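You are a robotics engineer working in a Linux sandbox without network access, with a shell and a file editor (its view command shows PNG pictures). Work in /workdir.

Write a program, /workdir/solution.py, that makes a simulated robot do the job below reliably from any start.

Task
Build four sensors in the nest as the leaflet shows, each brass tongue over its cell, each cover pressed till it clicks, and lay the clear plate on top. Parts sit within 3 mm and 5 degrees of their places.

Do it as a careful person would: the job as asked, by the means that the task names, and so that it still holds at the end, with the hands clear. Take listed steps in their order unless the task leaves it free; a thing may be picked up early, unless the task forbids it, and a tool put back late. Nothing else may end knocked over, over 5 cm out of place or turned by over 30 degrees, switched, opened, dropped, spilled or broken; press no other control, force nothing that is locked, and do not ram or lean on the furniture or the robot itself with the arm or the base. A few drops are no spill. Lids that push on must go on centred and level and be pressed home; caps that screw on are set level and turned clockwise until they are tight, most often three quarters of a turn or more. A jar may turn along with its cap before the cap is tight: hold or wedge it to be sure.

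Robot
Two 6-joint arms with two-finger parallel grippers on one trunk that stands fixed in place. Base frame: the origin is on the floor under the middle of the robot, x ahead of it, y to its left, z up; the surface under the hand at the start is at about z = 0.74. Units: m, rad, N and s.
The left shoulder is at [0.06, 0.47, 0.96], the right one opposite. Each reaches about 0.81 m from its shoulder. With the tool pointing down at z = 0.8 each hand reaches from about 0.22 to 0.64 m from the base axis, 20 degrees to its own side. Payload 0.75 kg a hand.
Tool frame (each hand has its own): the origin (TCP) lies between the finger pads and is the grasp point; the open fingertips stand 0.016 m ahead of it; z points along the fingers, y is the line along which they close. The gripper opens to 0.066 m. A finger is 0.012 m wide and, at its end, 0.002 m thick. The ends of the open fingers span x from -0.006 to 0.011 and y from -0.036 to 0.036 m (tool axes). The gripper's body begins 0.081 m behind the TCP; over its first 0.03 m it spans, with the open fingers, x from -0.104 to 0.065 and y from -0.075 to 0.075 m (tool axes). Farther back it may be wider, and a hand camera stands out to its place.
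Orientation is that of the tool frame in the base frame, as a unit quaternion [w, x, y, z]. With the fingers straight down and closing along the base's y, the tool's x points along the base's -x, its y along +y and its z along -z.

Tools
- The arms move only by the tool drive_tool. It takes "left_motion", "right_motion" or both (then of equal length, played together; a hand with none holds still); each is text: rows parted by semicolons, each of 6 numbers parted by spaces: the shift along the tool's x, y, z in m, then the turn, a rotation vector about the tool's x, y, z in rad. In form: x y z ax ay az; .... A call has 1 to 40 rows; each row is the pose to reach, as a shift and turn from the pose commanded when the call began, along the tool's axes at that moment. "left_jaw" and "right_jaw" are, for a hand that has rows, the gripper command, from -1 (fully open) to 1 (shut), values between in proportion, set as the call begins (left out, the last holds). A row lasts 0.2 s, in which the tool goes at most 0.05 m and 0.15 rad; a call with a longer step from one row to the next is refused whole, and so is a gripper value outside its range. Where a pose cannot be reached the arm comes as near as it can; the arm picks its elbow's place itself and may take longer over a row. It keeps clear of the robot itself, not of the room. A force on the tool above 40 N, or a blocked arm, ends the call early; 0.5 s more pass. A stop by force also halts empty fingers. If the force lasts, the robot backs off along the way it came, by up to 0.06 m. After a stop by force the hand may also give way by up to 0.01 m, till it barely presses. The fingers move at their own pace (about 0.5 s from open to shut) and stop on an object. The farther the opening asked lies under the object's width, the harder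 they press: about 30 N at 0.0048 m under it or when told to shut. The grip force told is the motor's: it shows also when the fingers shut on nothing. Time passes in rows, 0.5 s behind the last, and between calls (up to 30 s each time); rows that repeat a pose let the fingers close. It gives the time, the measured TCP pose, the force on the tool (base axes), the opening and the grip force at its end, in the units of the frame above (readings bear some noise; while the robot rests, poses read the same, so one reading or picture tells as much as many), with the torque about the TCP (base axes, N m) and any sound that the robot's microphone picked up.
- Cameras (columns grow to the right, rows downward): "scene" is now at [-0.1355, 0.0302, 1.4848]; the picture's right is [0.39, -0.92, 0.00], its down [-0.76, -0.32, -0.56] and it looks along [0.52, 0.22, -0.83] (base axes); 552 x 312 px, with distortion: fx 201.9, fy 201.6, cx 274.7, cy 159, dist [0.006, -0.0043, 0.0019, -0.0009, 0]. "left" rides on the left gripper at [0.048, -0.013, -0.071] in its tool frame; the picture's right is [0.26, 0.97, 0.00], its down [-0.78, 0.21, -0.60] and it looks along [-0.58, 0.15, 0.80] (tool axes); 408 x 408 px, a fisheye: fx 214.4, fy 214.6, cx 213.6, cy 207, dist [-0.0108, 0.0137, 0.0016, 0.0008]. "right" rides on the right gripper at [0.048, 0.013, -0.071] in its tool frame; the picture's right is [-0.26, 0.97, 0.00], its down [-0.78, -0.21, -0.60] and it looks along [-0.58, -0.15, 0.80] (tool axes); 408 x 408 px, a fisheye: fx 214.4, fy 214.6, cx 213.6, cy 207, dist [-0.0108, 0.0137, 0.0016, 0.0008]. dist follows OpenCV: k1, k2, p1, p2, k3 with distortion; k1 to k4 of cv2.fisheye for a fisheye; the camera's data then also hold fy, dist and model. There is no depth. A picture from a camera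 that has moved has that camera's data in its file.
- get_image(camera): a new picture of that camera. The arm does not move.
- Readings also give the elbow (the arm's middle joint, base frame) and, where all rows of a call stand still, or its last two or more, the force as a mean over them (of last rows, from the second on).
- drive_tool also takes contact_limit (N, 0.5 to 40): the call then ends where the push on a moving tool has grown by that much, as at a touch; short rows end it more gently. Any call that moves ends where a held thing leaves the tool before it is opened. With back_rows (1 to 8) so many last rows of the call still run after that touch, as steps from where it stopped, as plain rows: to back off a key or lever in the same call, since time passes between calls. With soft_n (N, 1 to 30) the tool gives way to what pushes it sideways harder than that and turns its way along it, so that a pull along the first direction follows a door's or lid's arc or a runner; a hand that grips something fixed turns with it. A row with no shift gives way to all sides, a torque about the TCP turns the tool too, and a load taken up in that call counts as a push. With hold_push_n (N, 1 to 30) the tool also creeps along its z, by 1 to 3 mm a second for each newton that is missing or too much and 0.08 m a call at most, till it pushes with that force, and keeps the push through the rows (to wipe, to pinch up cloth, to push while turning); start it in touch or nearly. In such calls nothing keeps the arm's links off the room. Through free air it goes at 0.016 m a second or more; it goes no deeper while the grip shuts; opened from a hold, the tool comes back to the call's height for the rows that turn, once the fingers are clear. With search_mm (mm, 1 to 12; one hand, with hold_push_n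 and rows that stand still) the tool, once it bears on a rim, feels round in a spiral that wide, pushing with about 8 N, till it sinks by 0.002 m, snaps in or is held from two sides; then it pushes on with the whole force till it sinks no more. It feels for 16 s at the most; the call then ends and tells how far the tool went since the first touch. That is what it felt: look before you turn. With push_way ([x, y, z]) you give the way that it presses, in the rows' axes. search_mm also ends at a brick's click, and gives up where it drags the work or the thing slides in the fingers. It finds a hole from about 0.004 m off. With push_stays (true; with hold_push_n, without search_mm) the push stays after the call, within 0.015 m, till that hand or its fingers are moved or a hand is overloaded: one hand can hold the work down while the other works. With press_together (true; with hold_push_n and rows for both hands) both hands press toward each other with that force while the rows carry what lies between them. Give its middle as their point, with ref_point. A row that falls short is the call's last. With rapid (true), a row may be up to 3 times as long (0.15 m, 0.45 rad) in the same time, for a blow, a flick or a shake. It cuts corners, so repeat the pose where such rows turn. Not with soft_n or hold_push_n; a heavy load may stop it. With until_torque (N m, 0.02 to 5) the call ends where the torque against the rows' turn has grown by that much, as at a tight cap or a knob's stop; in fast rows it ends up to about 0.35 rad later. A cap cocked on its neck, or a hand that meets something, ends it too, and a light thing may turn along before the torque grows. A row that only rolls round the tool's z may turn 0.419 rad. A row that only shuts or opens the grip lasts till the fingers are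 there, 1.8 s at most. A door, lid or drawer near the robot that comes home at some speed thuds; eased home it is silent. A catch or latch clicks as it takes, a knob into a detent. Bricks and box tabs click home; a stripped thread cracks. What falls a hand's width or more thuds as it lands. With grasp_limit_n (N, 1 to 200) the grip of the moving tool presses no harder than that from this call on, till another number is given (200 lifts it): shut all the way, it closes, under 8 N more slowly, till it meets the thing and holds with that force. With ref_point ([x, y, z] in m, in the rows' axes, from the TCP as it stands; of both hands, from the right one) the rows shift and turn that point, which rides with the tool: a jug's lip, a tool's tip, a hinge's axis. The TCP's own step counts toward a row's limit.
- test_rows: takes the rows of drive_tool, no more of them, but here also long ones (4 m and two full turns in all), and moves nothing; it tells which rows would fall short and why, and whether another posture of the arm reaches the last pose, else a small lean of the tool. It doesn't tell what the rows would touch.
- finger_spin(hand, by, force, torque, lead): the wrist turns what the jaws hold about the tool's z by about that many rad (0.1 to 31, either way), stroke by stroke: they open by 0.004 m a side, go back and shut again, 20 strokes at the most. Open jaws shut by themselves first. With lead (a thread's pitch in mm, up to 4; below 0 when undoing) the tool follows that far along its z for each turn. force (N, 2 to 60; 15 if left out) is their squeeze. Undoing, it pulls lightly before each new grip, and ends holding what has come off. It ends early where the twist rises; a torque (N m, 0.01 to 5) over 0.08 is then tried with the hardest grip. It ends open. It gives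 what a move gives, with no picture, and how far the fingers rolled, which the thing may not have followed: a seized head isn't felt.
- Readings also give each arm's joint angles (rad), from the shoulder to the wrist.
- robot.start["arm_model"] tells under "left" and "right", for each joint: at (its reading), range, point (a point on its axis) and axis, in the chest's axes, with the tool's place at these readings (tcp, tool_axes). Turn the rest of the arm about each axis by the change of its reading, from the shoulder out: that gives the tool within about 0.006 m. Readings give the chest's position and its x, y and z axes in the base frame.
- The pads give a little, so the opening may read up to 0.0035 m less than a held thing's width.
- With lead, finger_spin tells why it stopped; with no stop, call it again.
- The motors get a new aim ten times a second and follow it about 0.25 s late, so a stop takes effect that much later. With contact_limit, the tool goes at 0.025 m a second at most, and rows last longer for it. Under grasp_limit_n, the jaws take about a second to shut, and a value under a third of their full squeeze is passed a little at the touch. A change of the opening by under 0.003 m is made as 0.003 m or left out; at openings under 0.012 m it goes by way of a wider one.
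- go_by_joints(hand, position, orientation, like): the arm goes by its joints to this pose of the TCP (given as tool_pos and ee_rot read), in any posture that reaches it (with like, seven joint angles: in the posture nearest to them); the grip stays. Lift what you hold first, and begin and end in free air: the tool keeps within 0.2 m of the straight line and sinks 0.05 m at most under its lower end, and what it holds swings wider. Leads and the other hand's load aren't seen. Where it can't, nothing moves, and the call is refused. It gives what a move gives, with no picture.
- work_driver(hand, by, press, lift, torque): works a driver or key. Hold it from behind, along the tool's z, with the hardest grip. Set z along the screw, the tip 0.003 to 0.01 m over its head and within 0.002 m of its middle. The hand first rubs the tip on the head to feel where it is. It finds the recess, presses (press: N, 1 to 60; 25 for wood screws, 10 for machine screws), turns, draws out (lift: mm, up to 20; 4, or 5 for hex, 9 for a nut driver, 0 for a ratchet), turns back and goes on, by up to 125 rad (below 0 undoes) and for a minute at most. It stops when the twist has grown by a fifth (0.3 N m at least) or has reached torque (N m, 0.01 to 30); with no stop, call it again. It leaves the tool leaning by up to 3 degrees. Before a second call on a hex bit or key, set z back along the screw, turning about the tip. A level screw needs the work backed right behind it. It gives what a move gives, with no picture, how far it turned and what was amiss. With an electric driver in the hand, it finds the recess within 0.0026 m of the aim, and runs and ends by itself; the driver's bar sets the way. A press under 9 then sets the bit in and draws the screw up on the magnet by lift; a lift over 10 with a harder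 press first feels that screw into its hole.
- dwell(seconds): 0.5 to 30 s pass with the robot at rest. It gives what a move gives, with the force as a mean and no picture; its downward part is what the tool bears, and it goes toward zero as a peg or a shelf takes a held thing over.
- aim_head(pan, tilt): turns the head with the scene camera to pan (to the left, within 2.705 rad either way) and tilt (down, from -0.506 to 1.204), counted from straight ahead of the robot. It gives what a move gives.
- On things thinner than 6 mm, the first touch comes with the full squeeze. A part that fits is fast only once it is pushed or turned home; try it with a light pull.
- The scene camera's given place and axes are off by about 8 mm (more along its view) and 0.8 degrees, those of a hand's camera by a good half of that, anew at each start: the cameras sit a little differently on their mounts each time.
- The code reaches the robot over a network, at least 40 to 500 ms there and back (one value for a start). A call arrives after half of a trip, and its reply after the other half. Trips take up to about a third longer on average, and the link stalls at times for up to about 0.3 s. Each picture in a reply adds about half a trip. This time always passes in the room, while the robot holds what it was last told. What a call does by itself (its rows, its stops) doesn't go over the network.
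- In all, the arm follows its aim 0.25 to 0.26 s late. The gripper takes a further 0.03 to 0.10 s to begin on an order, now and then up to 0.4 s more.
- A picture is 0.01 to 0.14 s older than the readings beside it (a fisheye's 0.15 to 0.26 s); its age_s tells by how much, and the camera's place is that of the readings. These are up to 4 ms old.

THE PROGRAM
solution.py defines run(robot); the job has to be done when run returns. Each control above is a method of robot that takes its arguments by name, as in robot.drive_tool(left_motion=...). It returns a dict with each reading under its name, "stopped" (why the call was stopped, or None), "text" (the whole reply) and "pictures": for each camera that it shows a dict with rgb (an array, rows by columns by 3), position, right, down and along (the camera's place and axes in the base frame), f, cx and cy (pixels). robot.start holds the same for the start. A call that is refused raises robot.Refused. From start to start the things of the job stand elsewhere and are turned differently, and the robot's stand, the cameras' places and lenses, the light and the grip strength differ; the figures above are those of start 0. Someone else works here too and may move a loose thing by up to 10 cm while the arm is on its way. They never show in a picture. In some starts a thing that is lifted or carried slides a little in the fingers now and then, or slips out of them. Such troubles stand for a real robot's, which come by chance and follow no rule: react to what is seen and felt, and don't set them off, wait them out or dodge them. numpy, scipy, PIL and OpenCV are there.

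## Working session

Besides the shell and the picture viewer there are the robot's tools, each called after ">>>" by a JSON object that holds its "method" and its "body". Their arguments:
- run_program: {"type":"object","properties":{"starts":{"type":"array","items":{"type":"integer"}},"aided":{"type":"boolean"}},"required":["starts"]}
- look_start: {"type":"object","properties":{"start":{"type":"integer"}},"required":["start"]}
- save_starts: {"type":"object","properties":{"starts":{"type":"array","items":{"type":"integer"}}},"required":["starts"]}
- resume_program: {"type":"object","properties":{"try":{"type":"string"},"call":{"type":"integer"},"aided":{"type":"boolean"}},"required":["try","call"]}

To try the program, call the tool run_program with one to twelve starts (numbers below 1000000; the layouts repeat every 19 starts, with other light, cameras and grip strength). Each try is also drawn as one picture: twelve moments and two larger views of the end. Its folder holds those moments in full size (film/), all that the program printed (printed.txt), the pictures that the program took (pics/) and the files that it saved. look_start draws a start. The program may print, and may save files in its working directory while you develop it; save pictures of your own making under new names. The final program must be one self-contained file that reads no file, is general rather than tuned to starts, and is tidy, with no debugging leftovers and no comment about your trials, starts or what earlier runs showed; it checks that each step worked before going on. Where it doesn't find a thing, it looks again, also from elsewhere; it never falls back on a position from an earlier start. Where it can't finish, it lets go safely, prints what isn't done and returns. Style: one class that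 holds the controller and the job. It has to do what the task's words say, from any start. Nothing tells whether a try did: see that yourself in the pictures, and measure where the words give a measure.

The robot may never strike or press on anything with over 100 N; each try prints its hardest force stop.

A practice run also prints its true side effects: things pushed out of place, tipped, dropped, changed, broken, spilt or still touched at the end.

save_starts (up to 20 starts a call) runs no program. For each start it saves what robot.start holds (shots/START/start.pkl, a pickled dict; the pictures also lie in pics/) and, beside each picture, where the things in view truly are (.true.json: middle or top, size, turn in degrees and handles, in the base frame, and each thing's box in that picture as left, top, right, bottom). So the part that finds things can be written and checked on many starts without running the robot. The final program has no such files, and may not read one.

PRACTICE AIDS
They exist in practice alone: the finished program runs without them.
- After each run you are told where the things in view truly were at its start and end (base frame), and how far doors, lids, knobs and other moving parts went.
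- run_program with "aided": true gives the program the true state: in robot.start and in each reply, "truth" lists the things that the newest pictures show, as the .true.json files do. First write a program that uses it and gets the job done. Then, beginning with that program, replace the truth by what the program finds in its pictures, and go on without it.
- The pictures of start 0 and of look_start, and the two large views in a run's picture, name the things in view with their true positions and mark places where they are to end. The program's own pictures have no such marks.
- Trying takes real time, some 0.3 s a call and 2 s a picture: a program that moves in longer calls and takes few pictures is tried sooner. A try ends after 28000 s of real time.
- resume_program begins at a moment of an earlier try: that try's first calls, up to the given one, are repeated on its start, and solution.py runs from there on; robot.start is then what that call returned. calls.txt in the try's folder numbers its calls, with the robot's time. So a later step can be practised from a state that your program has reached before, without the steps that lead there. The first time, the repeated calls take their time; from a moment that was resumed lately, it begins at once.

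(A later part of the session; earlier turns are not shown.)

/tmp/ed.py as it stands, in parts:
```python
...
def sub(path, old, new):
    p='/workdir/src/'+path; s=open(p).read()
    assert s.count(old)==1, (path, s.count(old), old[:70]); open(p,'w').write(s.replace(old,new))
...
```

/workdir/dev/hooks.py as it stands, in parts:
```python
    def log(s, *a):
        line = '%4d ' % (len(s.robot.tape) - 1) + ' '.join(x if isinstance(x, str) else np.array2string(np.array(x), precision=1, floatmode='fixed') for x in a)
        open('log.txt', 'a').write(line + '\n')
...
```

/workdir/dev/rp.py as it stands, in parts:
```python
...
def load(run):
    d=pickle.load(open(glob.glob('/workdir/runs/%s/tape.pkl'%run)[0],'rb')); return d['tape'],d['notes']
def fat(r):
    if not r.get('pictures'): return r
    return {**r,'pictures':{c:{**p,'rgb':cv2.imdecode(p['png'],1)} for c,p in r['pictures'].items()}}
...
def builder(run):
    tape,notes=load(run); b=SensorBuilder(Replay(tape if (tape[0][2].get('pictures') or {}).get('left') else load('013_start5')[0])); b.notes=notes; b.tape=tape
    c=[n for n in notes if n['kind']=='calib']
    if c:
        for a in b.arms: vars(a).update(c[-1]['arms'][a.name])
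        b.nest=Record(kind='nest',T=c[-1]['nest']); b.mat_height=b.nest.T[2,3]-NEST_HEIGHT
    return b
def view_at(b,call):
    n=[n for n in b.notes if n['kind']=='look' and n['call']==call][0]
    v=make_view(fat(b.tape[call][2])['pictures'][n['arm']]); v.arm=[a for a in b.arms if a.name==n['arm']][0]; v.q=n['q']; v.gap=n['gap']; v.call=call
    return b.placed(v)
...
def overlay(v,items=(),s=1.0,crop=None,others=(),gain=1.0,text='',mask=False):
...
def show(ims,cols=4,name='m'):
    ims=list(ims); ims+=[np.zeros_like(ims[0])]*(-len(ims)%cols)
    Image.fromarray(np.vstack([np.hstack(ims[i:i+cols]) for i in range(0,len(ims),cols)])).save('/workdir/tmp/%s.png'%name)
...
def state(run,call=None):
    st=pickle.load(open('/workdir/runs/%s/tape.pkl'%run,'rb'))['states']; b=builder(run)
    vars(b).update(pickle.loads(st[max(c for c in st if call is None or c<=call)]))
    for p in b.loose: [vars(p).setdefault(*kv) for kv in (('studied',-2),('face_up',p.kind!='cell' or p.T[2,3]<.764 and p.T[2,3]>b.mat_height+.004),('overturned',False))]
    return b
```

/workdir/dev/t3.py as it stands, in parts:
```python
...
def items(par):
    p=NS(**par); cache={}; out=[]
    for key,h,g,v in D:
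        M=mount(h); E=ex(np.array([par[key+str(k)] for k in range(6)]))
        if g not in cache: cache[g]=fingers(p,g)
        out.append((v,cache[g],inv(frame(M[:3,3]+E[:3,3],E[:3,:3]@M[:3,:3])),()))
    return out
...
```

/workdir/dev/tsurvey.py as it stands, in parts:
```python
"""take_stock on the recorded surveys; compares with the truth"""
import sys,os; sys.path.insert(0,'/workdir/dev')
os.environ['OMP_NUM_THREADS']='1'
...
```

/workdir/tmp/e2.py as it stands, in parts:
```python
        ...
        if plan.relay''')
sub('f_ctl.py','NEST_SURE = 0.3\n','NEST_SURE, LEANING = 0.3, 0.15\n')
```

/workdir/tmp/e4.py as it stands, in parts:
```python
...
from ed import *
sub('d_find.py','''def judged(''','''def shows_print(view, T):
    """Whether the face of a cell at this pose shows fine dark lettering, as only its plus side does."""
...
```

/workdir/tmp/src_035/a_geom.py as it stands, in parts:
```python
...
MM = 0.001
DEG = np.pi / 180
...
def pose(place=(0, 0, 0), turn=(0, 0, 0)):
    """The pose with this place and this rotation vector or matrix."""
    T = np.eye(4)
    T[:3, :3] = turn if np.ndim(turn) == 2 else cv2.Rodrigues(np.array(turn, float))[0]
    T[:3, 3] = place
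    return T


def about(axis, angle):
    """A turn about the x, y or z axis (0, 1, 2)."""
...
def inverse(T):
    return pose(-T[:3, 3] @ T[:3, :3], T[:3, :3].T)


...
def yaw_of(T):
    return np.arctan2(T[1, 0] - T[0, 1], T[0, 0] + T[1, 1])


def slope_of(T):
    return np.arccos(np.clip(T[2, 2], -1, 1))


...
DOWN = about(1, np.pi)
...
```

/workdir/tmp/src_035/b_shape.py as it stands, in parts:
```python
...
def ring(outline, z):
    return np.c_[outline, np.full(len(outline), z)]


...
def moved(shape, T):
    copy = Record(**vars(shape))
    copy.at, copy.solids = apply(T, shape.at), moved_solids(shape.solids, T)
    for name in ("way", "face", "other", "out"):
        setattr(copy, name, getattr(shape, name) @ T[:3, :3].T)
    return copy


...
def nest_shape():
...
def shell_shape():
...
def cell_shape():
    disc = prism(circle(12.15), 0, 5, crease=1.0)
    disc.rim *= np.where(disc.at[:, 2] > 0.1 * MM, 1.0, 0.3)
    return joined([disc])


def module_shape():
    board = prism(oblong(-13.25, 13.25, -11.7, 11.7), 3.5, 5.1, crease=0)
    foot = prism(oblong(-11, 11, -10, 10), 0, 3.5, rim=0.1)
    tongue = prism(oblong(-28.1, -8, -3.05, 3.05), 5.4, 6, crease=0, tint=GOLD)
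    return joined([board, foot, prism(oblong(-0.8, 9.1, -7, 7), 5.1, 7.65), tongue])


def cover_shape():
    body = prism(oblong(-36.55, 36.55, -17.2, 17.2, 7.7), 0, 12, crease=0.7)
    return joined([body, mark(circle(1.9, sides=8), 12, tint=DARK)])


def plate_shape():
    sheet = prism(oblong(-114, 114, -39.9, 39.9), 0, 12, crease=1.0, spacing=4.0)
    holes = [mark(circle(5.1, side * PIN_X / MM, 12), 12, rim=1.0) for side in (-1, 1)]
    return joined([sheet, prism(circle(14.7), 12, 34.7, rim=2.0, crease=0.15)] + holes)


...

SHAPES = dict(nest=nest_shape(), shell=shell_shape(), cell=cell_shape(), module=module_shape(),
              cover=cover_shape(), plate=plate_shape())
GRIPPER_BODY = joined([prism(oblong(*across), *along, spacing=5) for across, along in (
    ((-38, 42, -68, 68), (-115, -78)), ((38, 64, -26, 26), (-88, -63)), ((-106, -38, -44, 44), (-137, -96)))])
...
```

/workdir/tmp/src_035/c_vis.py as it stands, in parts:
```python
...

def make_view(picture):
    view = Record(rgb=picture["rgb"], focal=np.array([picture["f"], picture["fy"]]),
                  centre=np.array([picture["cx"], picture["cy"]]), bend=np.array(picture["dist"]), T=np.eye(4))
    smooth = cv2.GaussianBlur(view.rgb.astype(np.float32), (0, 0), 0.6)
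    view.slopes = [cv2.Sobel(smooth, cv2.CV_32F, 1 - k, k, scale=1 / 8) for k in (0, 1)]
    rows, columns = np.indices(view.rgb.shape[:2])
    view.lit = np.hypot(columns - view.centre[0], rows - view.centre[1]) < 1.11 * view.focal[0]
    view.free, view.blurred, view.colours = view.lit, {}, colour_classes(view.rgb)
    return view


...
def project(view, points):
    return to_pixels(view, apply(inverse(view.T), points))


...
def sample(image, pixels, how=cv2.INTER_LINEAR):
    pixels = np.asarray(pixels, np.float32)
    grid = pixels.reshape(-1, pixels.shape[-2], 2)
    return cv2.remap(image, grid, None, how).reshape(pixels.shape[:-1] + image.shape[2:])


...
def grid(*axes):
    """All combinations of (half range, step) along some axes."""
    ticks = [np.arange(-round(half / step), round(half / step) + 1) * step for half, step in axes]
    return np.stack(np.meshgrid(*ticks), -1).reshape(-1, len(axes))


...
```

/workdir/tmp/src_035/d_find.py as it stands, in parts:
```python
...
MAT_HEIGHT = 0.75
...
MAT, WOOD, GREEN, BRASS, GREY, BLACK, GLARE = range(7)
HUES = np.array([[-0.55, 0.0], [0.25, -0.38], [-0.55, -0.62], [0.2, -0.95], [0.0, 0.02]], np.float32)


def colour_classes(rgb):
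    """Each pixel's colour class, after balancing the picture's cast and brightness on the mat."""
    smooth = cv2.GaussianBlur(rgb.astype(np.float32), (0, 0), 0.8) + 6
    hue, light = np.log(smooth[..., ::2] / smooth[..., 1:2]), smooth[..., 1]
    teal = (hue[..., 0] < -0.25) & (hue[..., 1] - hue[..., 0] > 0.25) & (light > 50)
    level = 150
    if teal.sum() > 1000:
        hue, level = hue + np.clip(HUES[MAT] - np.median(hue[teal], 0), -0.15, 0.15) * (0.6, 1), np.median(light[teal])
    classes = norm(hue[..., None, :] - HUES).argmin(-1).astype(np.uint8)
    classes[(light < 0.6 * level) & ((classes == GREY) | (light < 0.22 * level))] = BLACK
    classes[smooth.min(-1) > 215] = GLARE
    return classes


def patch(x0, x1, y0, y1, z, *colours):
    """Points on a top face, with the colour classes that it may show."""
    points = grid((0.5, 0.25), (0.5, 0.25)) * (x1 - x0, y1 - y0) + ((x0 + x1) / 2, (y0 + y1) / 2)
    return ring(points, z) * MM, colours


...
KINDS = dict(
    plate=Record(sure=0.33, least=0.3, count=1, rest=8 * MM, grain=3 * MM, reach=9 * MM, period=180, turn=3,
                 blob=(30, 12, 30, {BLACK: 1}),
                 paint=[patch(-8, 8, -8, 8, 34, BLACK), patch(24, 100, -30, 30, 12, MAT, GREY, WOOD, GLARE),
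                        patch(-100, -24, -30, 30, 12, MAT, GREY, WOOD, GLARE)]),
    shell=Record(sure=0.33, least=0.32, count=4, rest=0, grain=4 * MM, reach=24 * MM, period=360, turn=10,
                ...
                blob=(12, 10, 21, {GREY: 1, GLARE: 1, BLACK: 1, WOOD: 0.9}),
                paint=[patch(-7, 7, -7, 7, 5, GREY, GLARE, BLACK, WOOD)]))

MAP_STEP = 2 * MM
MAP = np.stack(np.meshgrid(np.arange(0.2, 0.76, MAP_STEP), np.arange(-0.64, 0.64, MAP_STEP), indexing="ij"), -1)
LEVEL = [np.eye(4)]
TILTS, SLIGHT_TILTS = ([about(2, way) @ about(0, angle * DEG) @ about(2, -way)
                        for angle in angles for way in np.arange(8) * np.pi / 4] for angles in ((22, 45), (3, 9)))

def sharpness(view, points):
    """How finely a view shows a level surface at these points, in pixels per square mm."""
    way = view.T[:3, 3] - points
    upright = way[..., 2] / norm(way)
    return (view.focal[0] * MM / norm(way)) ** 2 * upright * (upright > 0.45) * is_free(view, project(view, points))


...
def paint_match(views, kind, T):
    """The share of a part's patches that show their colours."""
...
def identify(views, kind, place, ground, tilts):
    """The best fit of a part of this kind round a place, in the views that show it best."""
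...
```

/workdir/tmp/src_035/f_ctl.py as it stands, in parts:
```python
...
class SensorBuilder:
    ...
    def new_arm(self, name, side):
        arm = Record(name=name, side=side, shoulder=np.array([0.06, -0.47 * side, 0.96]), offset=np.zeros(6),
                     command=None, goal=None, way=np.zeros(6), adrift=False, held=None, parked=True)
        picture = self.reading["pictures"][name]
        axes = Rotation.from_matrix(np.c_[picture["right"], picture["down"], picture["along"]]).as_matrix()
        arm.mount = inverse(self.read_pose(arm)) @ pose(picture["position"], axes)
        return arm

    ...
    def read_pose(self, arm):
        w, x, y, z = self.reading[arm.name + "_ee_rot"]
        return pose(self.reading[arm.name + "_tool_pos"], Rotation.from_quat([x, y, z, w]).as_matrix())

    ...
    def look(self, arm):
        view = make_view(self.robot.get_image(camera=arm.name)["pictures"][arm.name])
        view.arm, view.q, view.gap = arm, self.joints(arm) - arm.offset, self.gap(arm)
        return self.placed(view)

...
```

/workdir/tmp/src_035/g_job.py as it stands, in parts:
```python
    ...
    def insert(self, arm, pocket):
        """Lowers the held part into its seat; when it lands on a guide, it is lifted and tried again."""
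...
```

View /workdir/tmp/m.png

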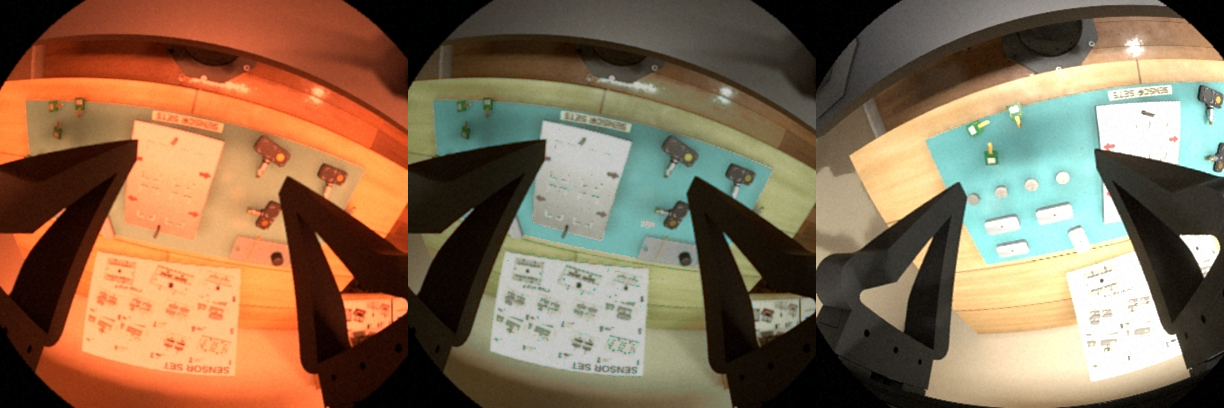

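```bash
cd /workdir; cat > tmp/e.py <<'EOF'
import sys; sys.path.insert(0,'/workdir/dev')
from ed import *
sub('c_vis.py','''def make_view(picture):
    view = Record(rgb=picture["rgb"], focal=np.array([picture["f"], picture["fy"]]),
                  centre=np.array([picture["cx"], picture["cy"]]), bend=np.array(picture["dist"]), T=np.eye(4))
''','''def make_view(picture, gains=(1, 1, 1)):
    """A view of a picture whose colour channels are scaled by these gains; a clipped channel stays the brightest."""
    rgb = picture["rgb"] * np.array(gains, np.float32)
    rgb = np.where(picture["rgb"] >= 250, rgb.max(-1, keepdims=True), rgb).round().clip(0, 255).astype(np.uint8)
    axes = Rotation.from_matrix(np.c_[picture["right"], picture["down"], picture["along"]]).as_matrix()
    view = Record(rgb=rgb, T=pose(picture["position"], axes), focal=np.array([picture["f"], picture["fy"]]),
                  centre=np.array([picture["cx"], picture["cy"]]), bend=np.array(picture["dist"]))
''')
sub('d_find.py','''def colour_classes(rgb):''','''def white_balance(view):
    """The gains that give the mat, which fills most of this view of the bench, its true hue."""
    bench = ring(grid((0.12, 0.01), (0.36, 0.01)) + (0.45, 0), MAT_HEIGHT)
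    colours = sample(view.rgb, project(view, bench)) + 1.0
    colours = colours[colours.max(1) > 0.4 * np.percentile(colours.max(1), 75)]
    hues = np.log(colours / colours[:, 1:2])
    return np.exp(MAT_HUE - np.median(hues[hues[:, 0] <= np.median(hues[:, 0])], 0))


def colour_classes(rgb):''')
sub('d_find.py','''HUES = np.array(''','''MAT_HUE = np.array([-0.44, 0, -0.044])
HUES = np.array(''')
sub('f_ctl.py','''        picture = self.reading["pictures"][name]
        axes = Rotation.from_matrix(np.c_[picture["right"], picture["down"], picture["along"]]).as_matrix()
        arm.mount = inverse(self.read_pose(arm)) @ pose(picture["position"], axes)
''','''        view = make_view(self.reading["pictures"][name])
        arm.mount, arm.gains = inverse(self.read_pose(arm)) @ view.T, white_balance(view)
''')
sub('f_ctl.py','''["pictures"][arm.name])
''','''["pictures"][arm.name], arm.gains)
''')
EOF
python3 tmp/e.py; python3 dev/build.py dev/hooks.py
python3 - <<'EOF'
import re
p='/workdir/dev/rp.py'; s=open(p).read()
s=s.replace("v=make_view(fat(b.tape[call][2])['pictures'][n['arm']]); v.arm=[a for a in b.arms if a.name==n['arm']][0];","arm=[a for a in b.arms if a.name==n['arm']][0]; v=make_view(fat(b.tape[call][2])['pictures'][n['arm']],arm.gains); v.arm=arm;")
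s=s.replace("    vars(b).update(pickle.loads(st[max(c for c in st if call is None or c<=call)]))\n","    g=[a.gains for a in b.arms]; vars(b).update(pickle.loads(st[max(c for c in st if call is None or c<=call)]))\n    for a,x in zip(b.arms,g): vars(a).setdefault('gains',x)\n")
open(p,'w').write(s)
EOF
cat > tmp/t.py <<'EOF'
import sys; sys.path.insert(0,'/workdir/dev')
from rp import *
G=[]
for f in sorted(glob.glob('/workdir/shots/*/start.pkl')):
    s=pickle.load(open(f,'rb'))
    for n in ('left','right'): G.append(white_balance(make_view(s['pictures'][n])))
print(np.percentile(G,[0,2,10,50,90,98,100],axis=0))
b,V=None,None
tape,notes=load('035_start106'); print([ (n['call'],n['rms']) for n in notes if n['kind']=='calib'])
EOF
python3 tmp/t.py; head -30 runs/035_start106/log.txt | cut -c1-150; python3 dev/tsurvey.py 0 035_start106
```

```text
2121 lines
[[0.4876 1.     0.8997]
 [0.9124 1.     0.9188]
 [0.9454 1.     0.9517]
 [1.0015 1.     0.9995]
 [1.0602 1.     1.0386]
 [1.0898 1.     1.0646]
 [1.171  1.     1.4798]]
[(104, np.float64(0.7271527636976464))]
   0 ANCHOR left
   1 ANCHOR right
  16 mount left score 0.75 [-5.7  3.6  5.0 -5.4 -4.7 -4.2]
  31 mount right score 0.75 [-0.2  0.9 -3.3 -6.3 -3.6 -8.3]
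  67 mount left score 0.75 [ 0.0 -0.0 -0.0 -0.3  0.1 -0.5]
  82 mount right score 0.77 [-0.0  0.0  0.0  0.8 -0.1  0.7]
 104 calib rms 0.73 [3 7] nest [447.5  14.6 767.4] -4.0
 104 FOUND plate [ 287.2 -119.5  775.0] yaw 89 slope 51
 104 FOUND cover [ 510.6 -173.3  753.2] yaw 89 slope 0
 104 FOUND cover [ 508.8 -283.2  753.4] yaw 89 slope 0
 104 FOUND cover [ 580.7 -285.1  753.1] yaw 89 slope 0
 104 FOUND cover [ 596.9 -133.7  753.4] yaw 11 slope 0
 104 FOUND module [ 366.1 -255.3  753.9] yaw -14 slope 0
 104 FOUND module [ 307.3 -264.6  754.7] yaw -80 slope 0
 104 FOUND module [ 444.2 -361.2  754.7] yaw 71 slope 0
 104 FOUND cell [ 433.6 -316.3  766.8] yaw 0 slope 0
 104 FOUND cell [ 434.6 -144.1  761.9] yaw -1 slope 0
 104 FOUND cell [ 432.6 -258.6  765.7] yaw 0 slope 0
 104 FOUND cell [ 433.8 -200.7  766.0] yaw 0 slope 0
 104 SEEK module [280.3  29.8 738.1]
 113 FOUND module [ 303.0 -196.4  748.0] yaw 179 slope 1
 113 SEEK shell [ 509.3 -283.5  760.7]
 122 RESURVEY
 152 FOUND plate [ 297.6 -348.4  783.8] yaw 88 slope 44
 152 FOUND cover [ 579.7 -282.8  754.2] yaw 89 slope 0
 152 FOUND cover [ 510.3 -174.5  752.0] yaw 89 slope 1
 152 FOUND cover [ 595.9 -133.6  753.0] yaw 11 slope 0
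 152 FOUND cover [ 508.9 -283.0  753.8] yaw 89 slope 0
 152 FOUND module [ 366.3 -254.2  755.0] yaw -13 slope 0
 152 FOUND module [ 443.4 -362.5  756.0] yaw 71 slope 0
035_start106 17 [] ['cover? slope 0', 'cover? slope 1']
```

```bash
cd /workdir; cat dev/see.py; sed -n 20,60p runs/035_start102/log.txt | cut -c1-140 | grep -v "home\|relocate"
```

```text
"""python3 dev/see.py RUN CALL[:what] ... : crops with the noted fits (magenta) and the truth (yellow)"""
import sys; sys.path.insert(0,'/workdir/dev')
from rp import *
b=builder(sys.argv[1]); ims=[]
for a in sys.argv[2:]:
    c,_,what=a.partition(':'); c=int(c); looks=[n['call'] for n in b.notes if n['kind']=='look' and n['call']<=c]; c=looks[-1]; v=view_at(b,c)
    N=[n for n in b.notes if n['kind'] in('fit','before') and n['view']==c and (n['what']==what if what else n['what'] not in('nest',))]
    N=[n for n in N if n['kind']=='fit'] or N
    if not N: ims.append(cv2.resize(overlay(v,text=str(c)),(400,400))); continue
    n=N[-1]; r=70 if n['what'] in('cell','module') else 120 if n['what'] in ('shell','cover') else 200
    ims+=[overlay(v,[],200/r,(n['T'][:3,3],r),text='%d'%c,gain=1.2), overlay(v,[(SHAPES[n['what']],n['T'])],200/r,(n['T'][:3,3],r),text='%s %s %.2f'%(n['what'],n.get('how','before'),n.get('score',0)),gain=1.2)]
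show(ims,4)
  53 FOUND cell [ 438.8 -190.2  758.1] yaw 0 slope 0
  53 FOUND cell [ 439.8 -132.0  757.5] yaw 0 slope 0
  53 FOUND cell [ 436.7 -306.2  757.5] yaw 0 slope 0
  53 PLAN shell 3 left    lean -4 cost 0.3 [451.1 305.6 748.2] slope 0
  65 TEXT stopped in row 15 (left hand): the held thing left the tool; the commanded pose is now the measured one
  65 MISHAP stopped in row 15 (left hand): the held thing left the tool gaps [ 0.0 65.9]
  66 ANCHOR left
  67 SEEK shell [444.4 106.7 917.0]
  75 PLAN shell 3 left    lean -4 cost 0.3 [345.0 249.9 748.9] slope 0
  89 held shell 0.55 388 [ 0.2  0.0  0.3 -3.5 -1.0  2.4] gap 32.7 tip [16.8 -0.1  3.8]
  89 nest 0.65 486 [-0.8  0.1  0.5 -3.0 -4.1 -0.5]
  91 held shell 0.53 388 [-0.0 -0.0  0.0 -2.7 -0.5  0.5] gap 32.7 tip [16.8 -0.1  3.7]
  91 nest 0.63 486 [-0.0  0.3  0.5  2.4 -0.7  0.7]
  99 held shell 0.50 388 [-0.0 -0.0  0.1 -3.2  1.4 -0.9] gap 32.7 tip [16.8 -0.1  3.7]
  99 nest 0.62 530 [ 0.2  0.0 -0.3  0.2 -0.5 -0.4]
  99 DOWN? shell True xy [0.5 0.8] z [1.5 2.6 2.2 1.9] TRUE z 0.0..26.0 tilt 1 perch 0.0
 103 nest 0.54 715 [-0.1 -0.3 -0.2 -1.1 -0.3  0.3]
 103 LAID shell 3 views 1 score 0.52 excess 0.31 [ 0.3 -0.8  0.6 -3.7 -3.6 -0.4] TRUE z 0.0..24.0 tilt 0
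 103 shell 3 0.52 330 [ 0.3 -0.7 -0.1]
 103 PLAN shell 2 left    lean -4 cost 0.4 [365.6 351.9 748.6] slope 0
 118 held shell 0.46 395 [ 0.2 -0.3  0.2 -2.0 -1.9 -8.0] gap 32.7 tip [-16.6   0.1   4.1]
 118 nest 0.58 559 [1.7 0.1 0.1 3.9 5.0 1.6]
 120 held shell 0.45 395 [ 0.0  0.0  0.0 -0.1 -0.2 -0.1] gap 32.7 tip [-16.6   0.1   4.1]
 120 nest 0.54 661 [ 0.2  0.1  0.6 -2.8  0.5 -1.9]
 128 held shell 0.39 395 [ 0.0 -0.0  0.1 -1.6  1.2  0.9] gap 32.7 tip [-16.7   0.1   4.0]
 128 nest 0.52 664 [-0.2 -0.1 -0.1  1.9  1.8 -0.9]
 128 DOWN? shell True xy [0.4 0.5] z [0.2 0.5 0.5 0.2] TRUE z 0.0..24.0 tilt 0 perch 0.0
```

```bash
cd /workdir; cat > tmp/t.py <<'EOF'
import sys; sys.path.insert(0,'/workdir/dev')
from rp import *
ims=[]
for run,calls,P in (('035_start102',range(67,76),(0.413,0.177,.755)),):
    b=builder(run)
    for n in b.notes:
        if n['kind']=='look' and n['call'] in calls:
            v=view_at(b,n['call']); ims.append(overlay(v,[],300/140,(P,70),text=str(n['call']),gain=1.2))
    print([t for t in b.tape[75][2]['truth'] if 'shell' in t['name']])
for run in ('026_start60','032_start63','035_start98'):
    b=builder(run); seen=set()
    for k,(nm,kw,r) in enumerate(b.tape):
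        for t in r.get('truth') or []:
            if t['tilt']>100 and 'cell' not in t['name']:
                key=(t['name'],*np.round(t['centre'],2))
                if key not in seen: seen.add(key); print(run,k,t)
show(ims,4)
EOF
python3 tmp/t.py
```

```text
[{'name': 'sensor shell', 'centre': [0.364, 0.247, 0.763], 'size': [0.072, 0.075, 0.024], 'yaw': -95.0, 'tilt': 0, 'foot_top_z': [0.751, 0.775]}, {'name': 'sensor shell', 'centre': [0.344, 0.349, 0.763], 'size': [0.072, 0.075, 0.024], 'yaw': 99.0, 'tilt': 0, 'foot_top_z': [0.751, 0.775]}, {'name': 'sensor shell', 'centre': [0.413, 0.177, 0.758], 'size': [0.072, 0.075, 0.024], 'yaw': 150.0, 'tilt': 170, 'foot_top_z': [0.739, 0.776]}, {'name': 'sensor shell', 'centre': [0.474, 0.454, 0.76], 'size': [0.072, 0.075, 0.024], 'yaw': 63.0, 'tilt': 18, 'foot_top_z': [0.734, 0.786]}]
026_start60 671 {'name': 'radio module', 'centre': [0.474, -0.376, 0.749], 'size': [0.041, 0.023, 0.008], 'yaw': 6.0, 'tilt': 134, 'foot_top_z': [0.738, 0.76]}
026_start60 672 {'name': 'radio module', 'centre': [0.474, -0.373, 0.749], 'size': [0.041, 0.023, 0.008], 'yaw': 7.0, 'tilt': 131, 'foot_top_z': [0.738, 0.761]}
026_start60 673 {'name': 'radio module', 'centre': [0.475, -0.378, 0.744], 'size': [0.041, 0.023, 0.008], 'yaw': 6.0, 'tilt': 180, 'foot_top_z': [0.74, 0.748]}
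032_start63 1165 {'name': 'sensor shell', 'centre': [0.528, 0.359, 0.865], 'size': [0.072, 0.075, 0.024], 'yaw': 84.0, 'tilt': 113, 'foot_top_z': [0.825, 0.905]}
032_start63 1166 {'name': 'sensor shell', 'centre': [0.526, 0.359, 0.792], 'size': [0.072, 0.075, 0.024], 'yaw': 84.0, 'tilt': 113, 'foot_top_z': [0.752, 0.831]}
032_start63 1167 {'name': 'sensor shell', 'centre': [0.523, 0.359, 0.786], 'size': [0.072, 0.075, 0.024], 'yaw': 65.0, 'tilt': 124, 'foot_top_z': [0.743, 0.829]}
032_start63 1168 {'name': 'sensor shell', 'centre': [0.513, 0.355, 0.784], 'size': [0.072, 0.075, 0.024], 'yaw': 56.0, 'tilt': 121, 'foot_top_z': [0.742, 0.827]}
032_start63 1169 {'name': 'sensor shell', 'centre': [0.525, 0.345, 0.76], 'size': [0.072, 0.075, 0.024], 'yaw': 53.0, 'tilt': 169, 'foot_top_z': [0.738, 0.781]}
035_start98 485 {'name': 'radio module', 'centre': [0.258, -0.519, 0.744], 'size': [0.041, 0.023, 0.008], 'yaw': 74.0, 'tilt': 180, 'foot_top_z': [0.74, 0.748]}
```

View /workdir/tmp/m.png

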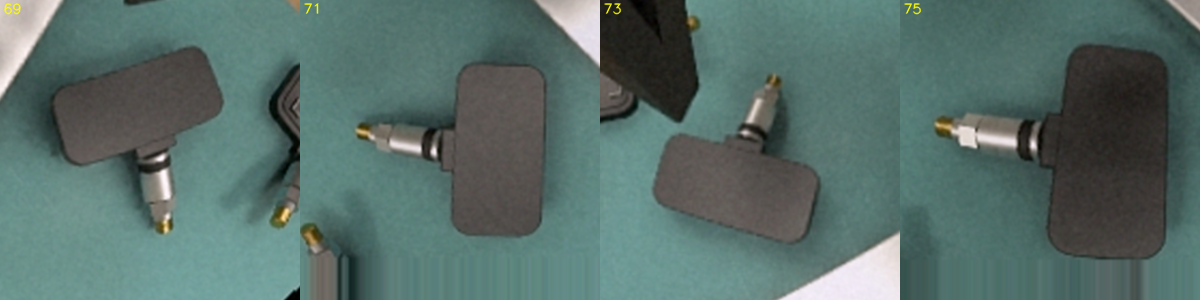

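```bash
cd /workdir; cat > tmp/t.py <<'EOF'
import sys; sys.path.insert(0,'/workdir/dev')
from rp import *
ims=[]
for run,lo,P in (('026_start60',674,(0.475,-0.378,.744)),('035_start98',485,(0.258,-0.519,.744))):
    b=builder(run); L=[]
    for n in b.notes:
        if n['kind']=='look' and n['call']>lo:
            v=view_at(b,n['call']); s=sharpness(v,np.array([P]))[0]
            if s>.15: L.append((s,n['call']))
    print(run,[(c,round(s,2)) for s,c in L])
    for s,c in sorted(L,reverse=True)[:4]: ims.append(overlay(view_at(b,c),[],300/80,(P,40),text=str(c),gain=1.2))
show(ims,4)
EOF
python3 tmp/t.py
```

```text
026_start60 [(692, np.float64(0.67)), (694, np.float64(0.64)), (696, np.float64(0.19)), (698, np.float64(0.46)), (700, np.float64(0.74)), (702, np.float64(0.52)), (704, np.float64(0.22)), (716, np.float64(1.1)), (718, np.float64(1.12)), (720, np.float64(1.11)), (722, np.float64(0.97)), (740, np.float64(0.89)), (742, np.float64(0.37)), (746, np.float64(0.25)), (748, np.float64(0.65)), (750, np.float64(0.54)), (778, np.float64(0.84)), (780, np.float64(0.5)), (784, np.float64(0.35)), (786, np.float64(0.76)), (788, np.float64(0.57)), (790, np.float64(0.17)), (816, np.float64(0.67)), (818, np.float64(0.63)), (820, np.float64(0.19)), (822, np.float64(0.46)), (824, np.float64(0.74)), (826, np.float64(0.52)), (828, np.float64(0.22)), (855, np.float64(0.89)), (857, np.float64(0.37)), (863, np.float64(0.65)), (865, np.float64(0.54))]
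035_start98 [(613, np.float64(0.42)), (623, np.float64(0.54)), (660, np.float64(0.24)), (670, np.float64(0.25)), (706, np.float64(0.32)), (716, np.float64(0.38)), (752, np.float64(0.42)), (762, np.float64(0.54)), (791, np.float64(0.24)), (801, np.float64(0.25))]
```

View /workdir/tmp/m.png

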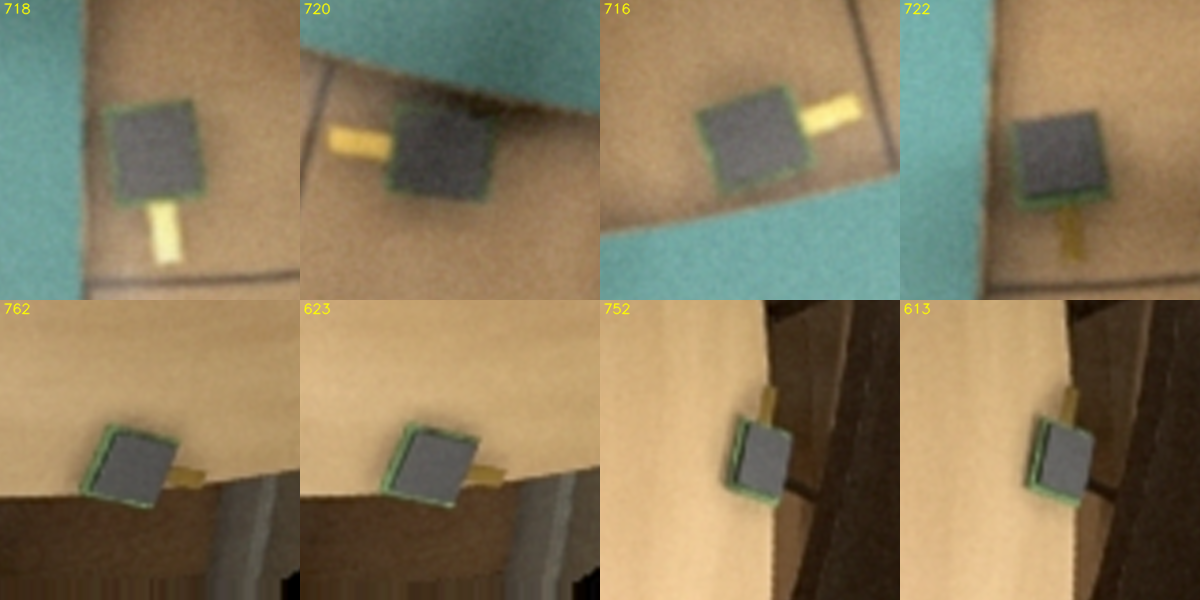

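```bash
cd /workdir; cp -r src tmp/src_036a; cat > tmp/e.py <<'EOF'
import sys; sys.path.insert(0,'/workdir/dev')
from ed import *
sub('b_shape.py','''SHAPES = dict(nest=nest_shape(), shell=shell_shape(), cell=cell_shape(), module=module_shape(),
              cover=cover_shape(), plate=plate_shape())
''','''def upright(kind):
    """The kind of a part, whichever way up it lies."""
    return kind.removeprefix("upturned ")


SHAPES = dict(nest=nest_shape(), shell=shell_shape(), cell=cell_shape(), module=module_shape(),
              cover=cover_shape(), plate=plate_shape())

# A part that has fallen on its face counts as a kind of its own; these are the poses in which they rest.
UPTURNS = dict(shell=pose((0, 0, 15 * MM)) @ about(0, 10 * DEG) @ DOWN, module=pose((0, 0, 7.65 * MM)) @ DOWN)
SHAPES.update({"upturned " + kind: moved(SHAPES[kind], T) for kind, T in UPTURNS.items()})
''')
sub('d_find.py','''                paint=[patch(-7, 7, -7, 7, 5, GREY, GLARE, BLACK, WOOD)]))
''','''                paint=[patch(-7, 7, -7, 7, 5, GREY, GLARE, BLACK, WOOD)]))
KINDS["upturned shell"] = Record(**vars(KINDS["shell"]) | dict(
    sure=0.33, least=0.32, paint=[patch(x - 3.5, x + 3.5, -3.5, 3.5, 15, BLACK, GREY) for x in (-17.7, 17.7)]))
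KINDS["upturned module"] = Record(**vars(KINDS["module"]) | dict(
    blob=(7, 10, 24, {BLACK: 1, GREY: 1}),
    paint=[patch(-8, 8, -8, 8, 7.65, BLACK, GREY), patch(14, 25, -1, 1, 2, BRASS, WOOD, GLARE)]))
''')
EOF
python3 tmp/e.py; python3 dev/build.py dev/hooks.py
cat > tmp/t.py <<'EOF'
import sys; sys.path.insert(0,'/workdir/dev')
from rp import *
print(sys.version)
for k in ('upturned shell','upturned module'):
    a=SHAPES[k].at; print(k,a.min(0)*1e3,a.max(0)*1e3, [s.corners[:,2].min().round(4) for s in SHAPES[k].solids])
ims=[]
for run,calls,P,kind in (('035_start102',(69,71,73,75),(0.425,0.195,.758),'shell'),('026_start60',(716,718,720,722),(0.469,-0.378,.755),'module'),('035_start98',(613,623,752,762),(0.258,-0.522,.755),'module')):
    b=builder(run); V=[view_at(b,c) for c in calls]
    for k in (kind,'upturned '+kind):
      for tilts in (LEVEL,TILTS):
        place=np.r_[P[:2],b.mat_height+KINDS[k].blob[0]*MM]
        r=identify(V,k,place,b.mat_height,tilts); print(run,k,len(tilts),'%.2f'%r.score,r.T[:3,3],yaw_of(r.T)/DEG,slope_of(r.T)/DEG,'paint',paint_match(V,k,r.T), 'mat',b.mat_height)
    R=70 if kind=='shell' else 35
    ims+=[overlay(v,[(SHAPES[k],r.T)],150/R,(r.T[:3,3],R),gain=1.2) for v in V]
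show(ims,4)
EOF
python3 tmp/t.py
```

```text
2135 lines
3.13.15 (main, Aug  5 2026, 12:25:43) [GCC 15.3.0]
upturned shell [-36.35   -16.791    0.2789] [36.35   60.0288 18.6024] [np.float64(0.0051), np.float64(0.0029), np.float64(0.0114), np.float64(0.0037), np.float64(0.0037), np.float64(0.0003), np.float64(0.0003), np.float64(0.0044), np.float64(0.0034), np.float64(0.0044), np.float64(0.0034), np.float64(0.0003), np.float64(0.0003), np.float64(0.0003), np.float64(0.0003), np.float64(0.0016), np.float64(0.0008), np.float64(0.0018)]
upturned module [-13.25 -11.7   -0.  ] [28.1  11.7   7.65] [np.float64(0.0025), np.float64(0.0041), np.float64(-0.0), np.float64(0.0017)]
035_start102 shell 1 0.07 [0.4066 0.1847 0.7467] -158.61571130883647 1.0904578951344386 paint 0.4766666666666666 mat 0.7484242644049323
035_start102 shell 16 0.08 [0.4033 0.188  0.7571] -159.43556258160396 54.90386642841995 paint 0.47333333333333333 mat 0.7484242644049323
035_start102 upturned shell 1 0.14 [0.398  0.1844 0.7479] 58.43136360320208 0.5138011314190838 paint 0.5 mat 0.7484242644049323
035_start102 upturned shell 16 0.14 [0.3968 0.1874 0.7552] -118.40877506303643 11.82456912632122 paint 0.5 mat 0.7484242644049323
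026_start60 module 1 0.16 [ 0.4735 -0.3801  0.7339] 6.3382954299253065 0.052974049494612124 paint 0.3333333333333333 mat 0.7484044032398961
026_start60 module 16 0.16 [ 0.4729 -0.3801  0.7339] 5.926440655188439 9.690653289502533 paint 0.3133333333333333 mat 0.7484044032398961
026_start60 upturned module 1 0.45 [ 0.4736 -0.3802  0.7335] -173.65519527019268 0.03236922279434017 paint 0.985 mat 0.7484044032398961
026_start60 upturned module 16 0.46 [ 0.4731 -0.3799  0.7346] -174.20784915960857 12.596231976112145 paint 0.985 mat 0.7484044032398961
035_start98 module 1 0.19 [ 0.2518 -0.5154  0.737 ] 74.25550459010832 0.4738392197902272 paint 0.38000000000000006 mat 0.7486645057748773
035_start98 module 16 0.20 [ 0.252  -0.5145  0.7383] 73.51842574374317 5.224278050461009 paint 0.38000000000000006 mat 0.7486645057748773
035_start98 upturned module 1 0.52 [ 0.2517 -0.5154  0.7377] -105.95533076083329 0.4757123940763707 paint 0.985 mat 0.7486645057748773
035_start98 upturned module 16 0.54 [ 0.2518 -0.515   0.7386] -106.77834147941851 3.914616524167291 paint 0.99 mat 0.7486645057748773
```

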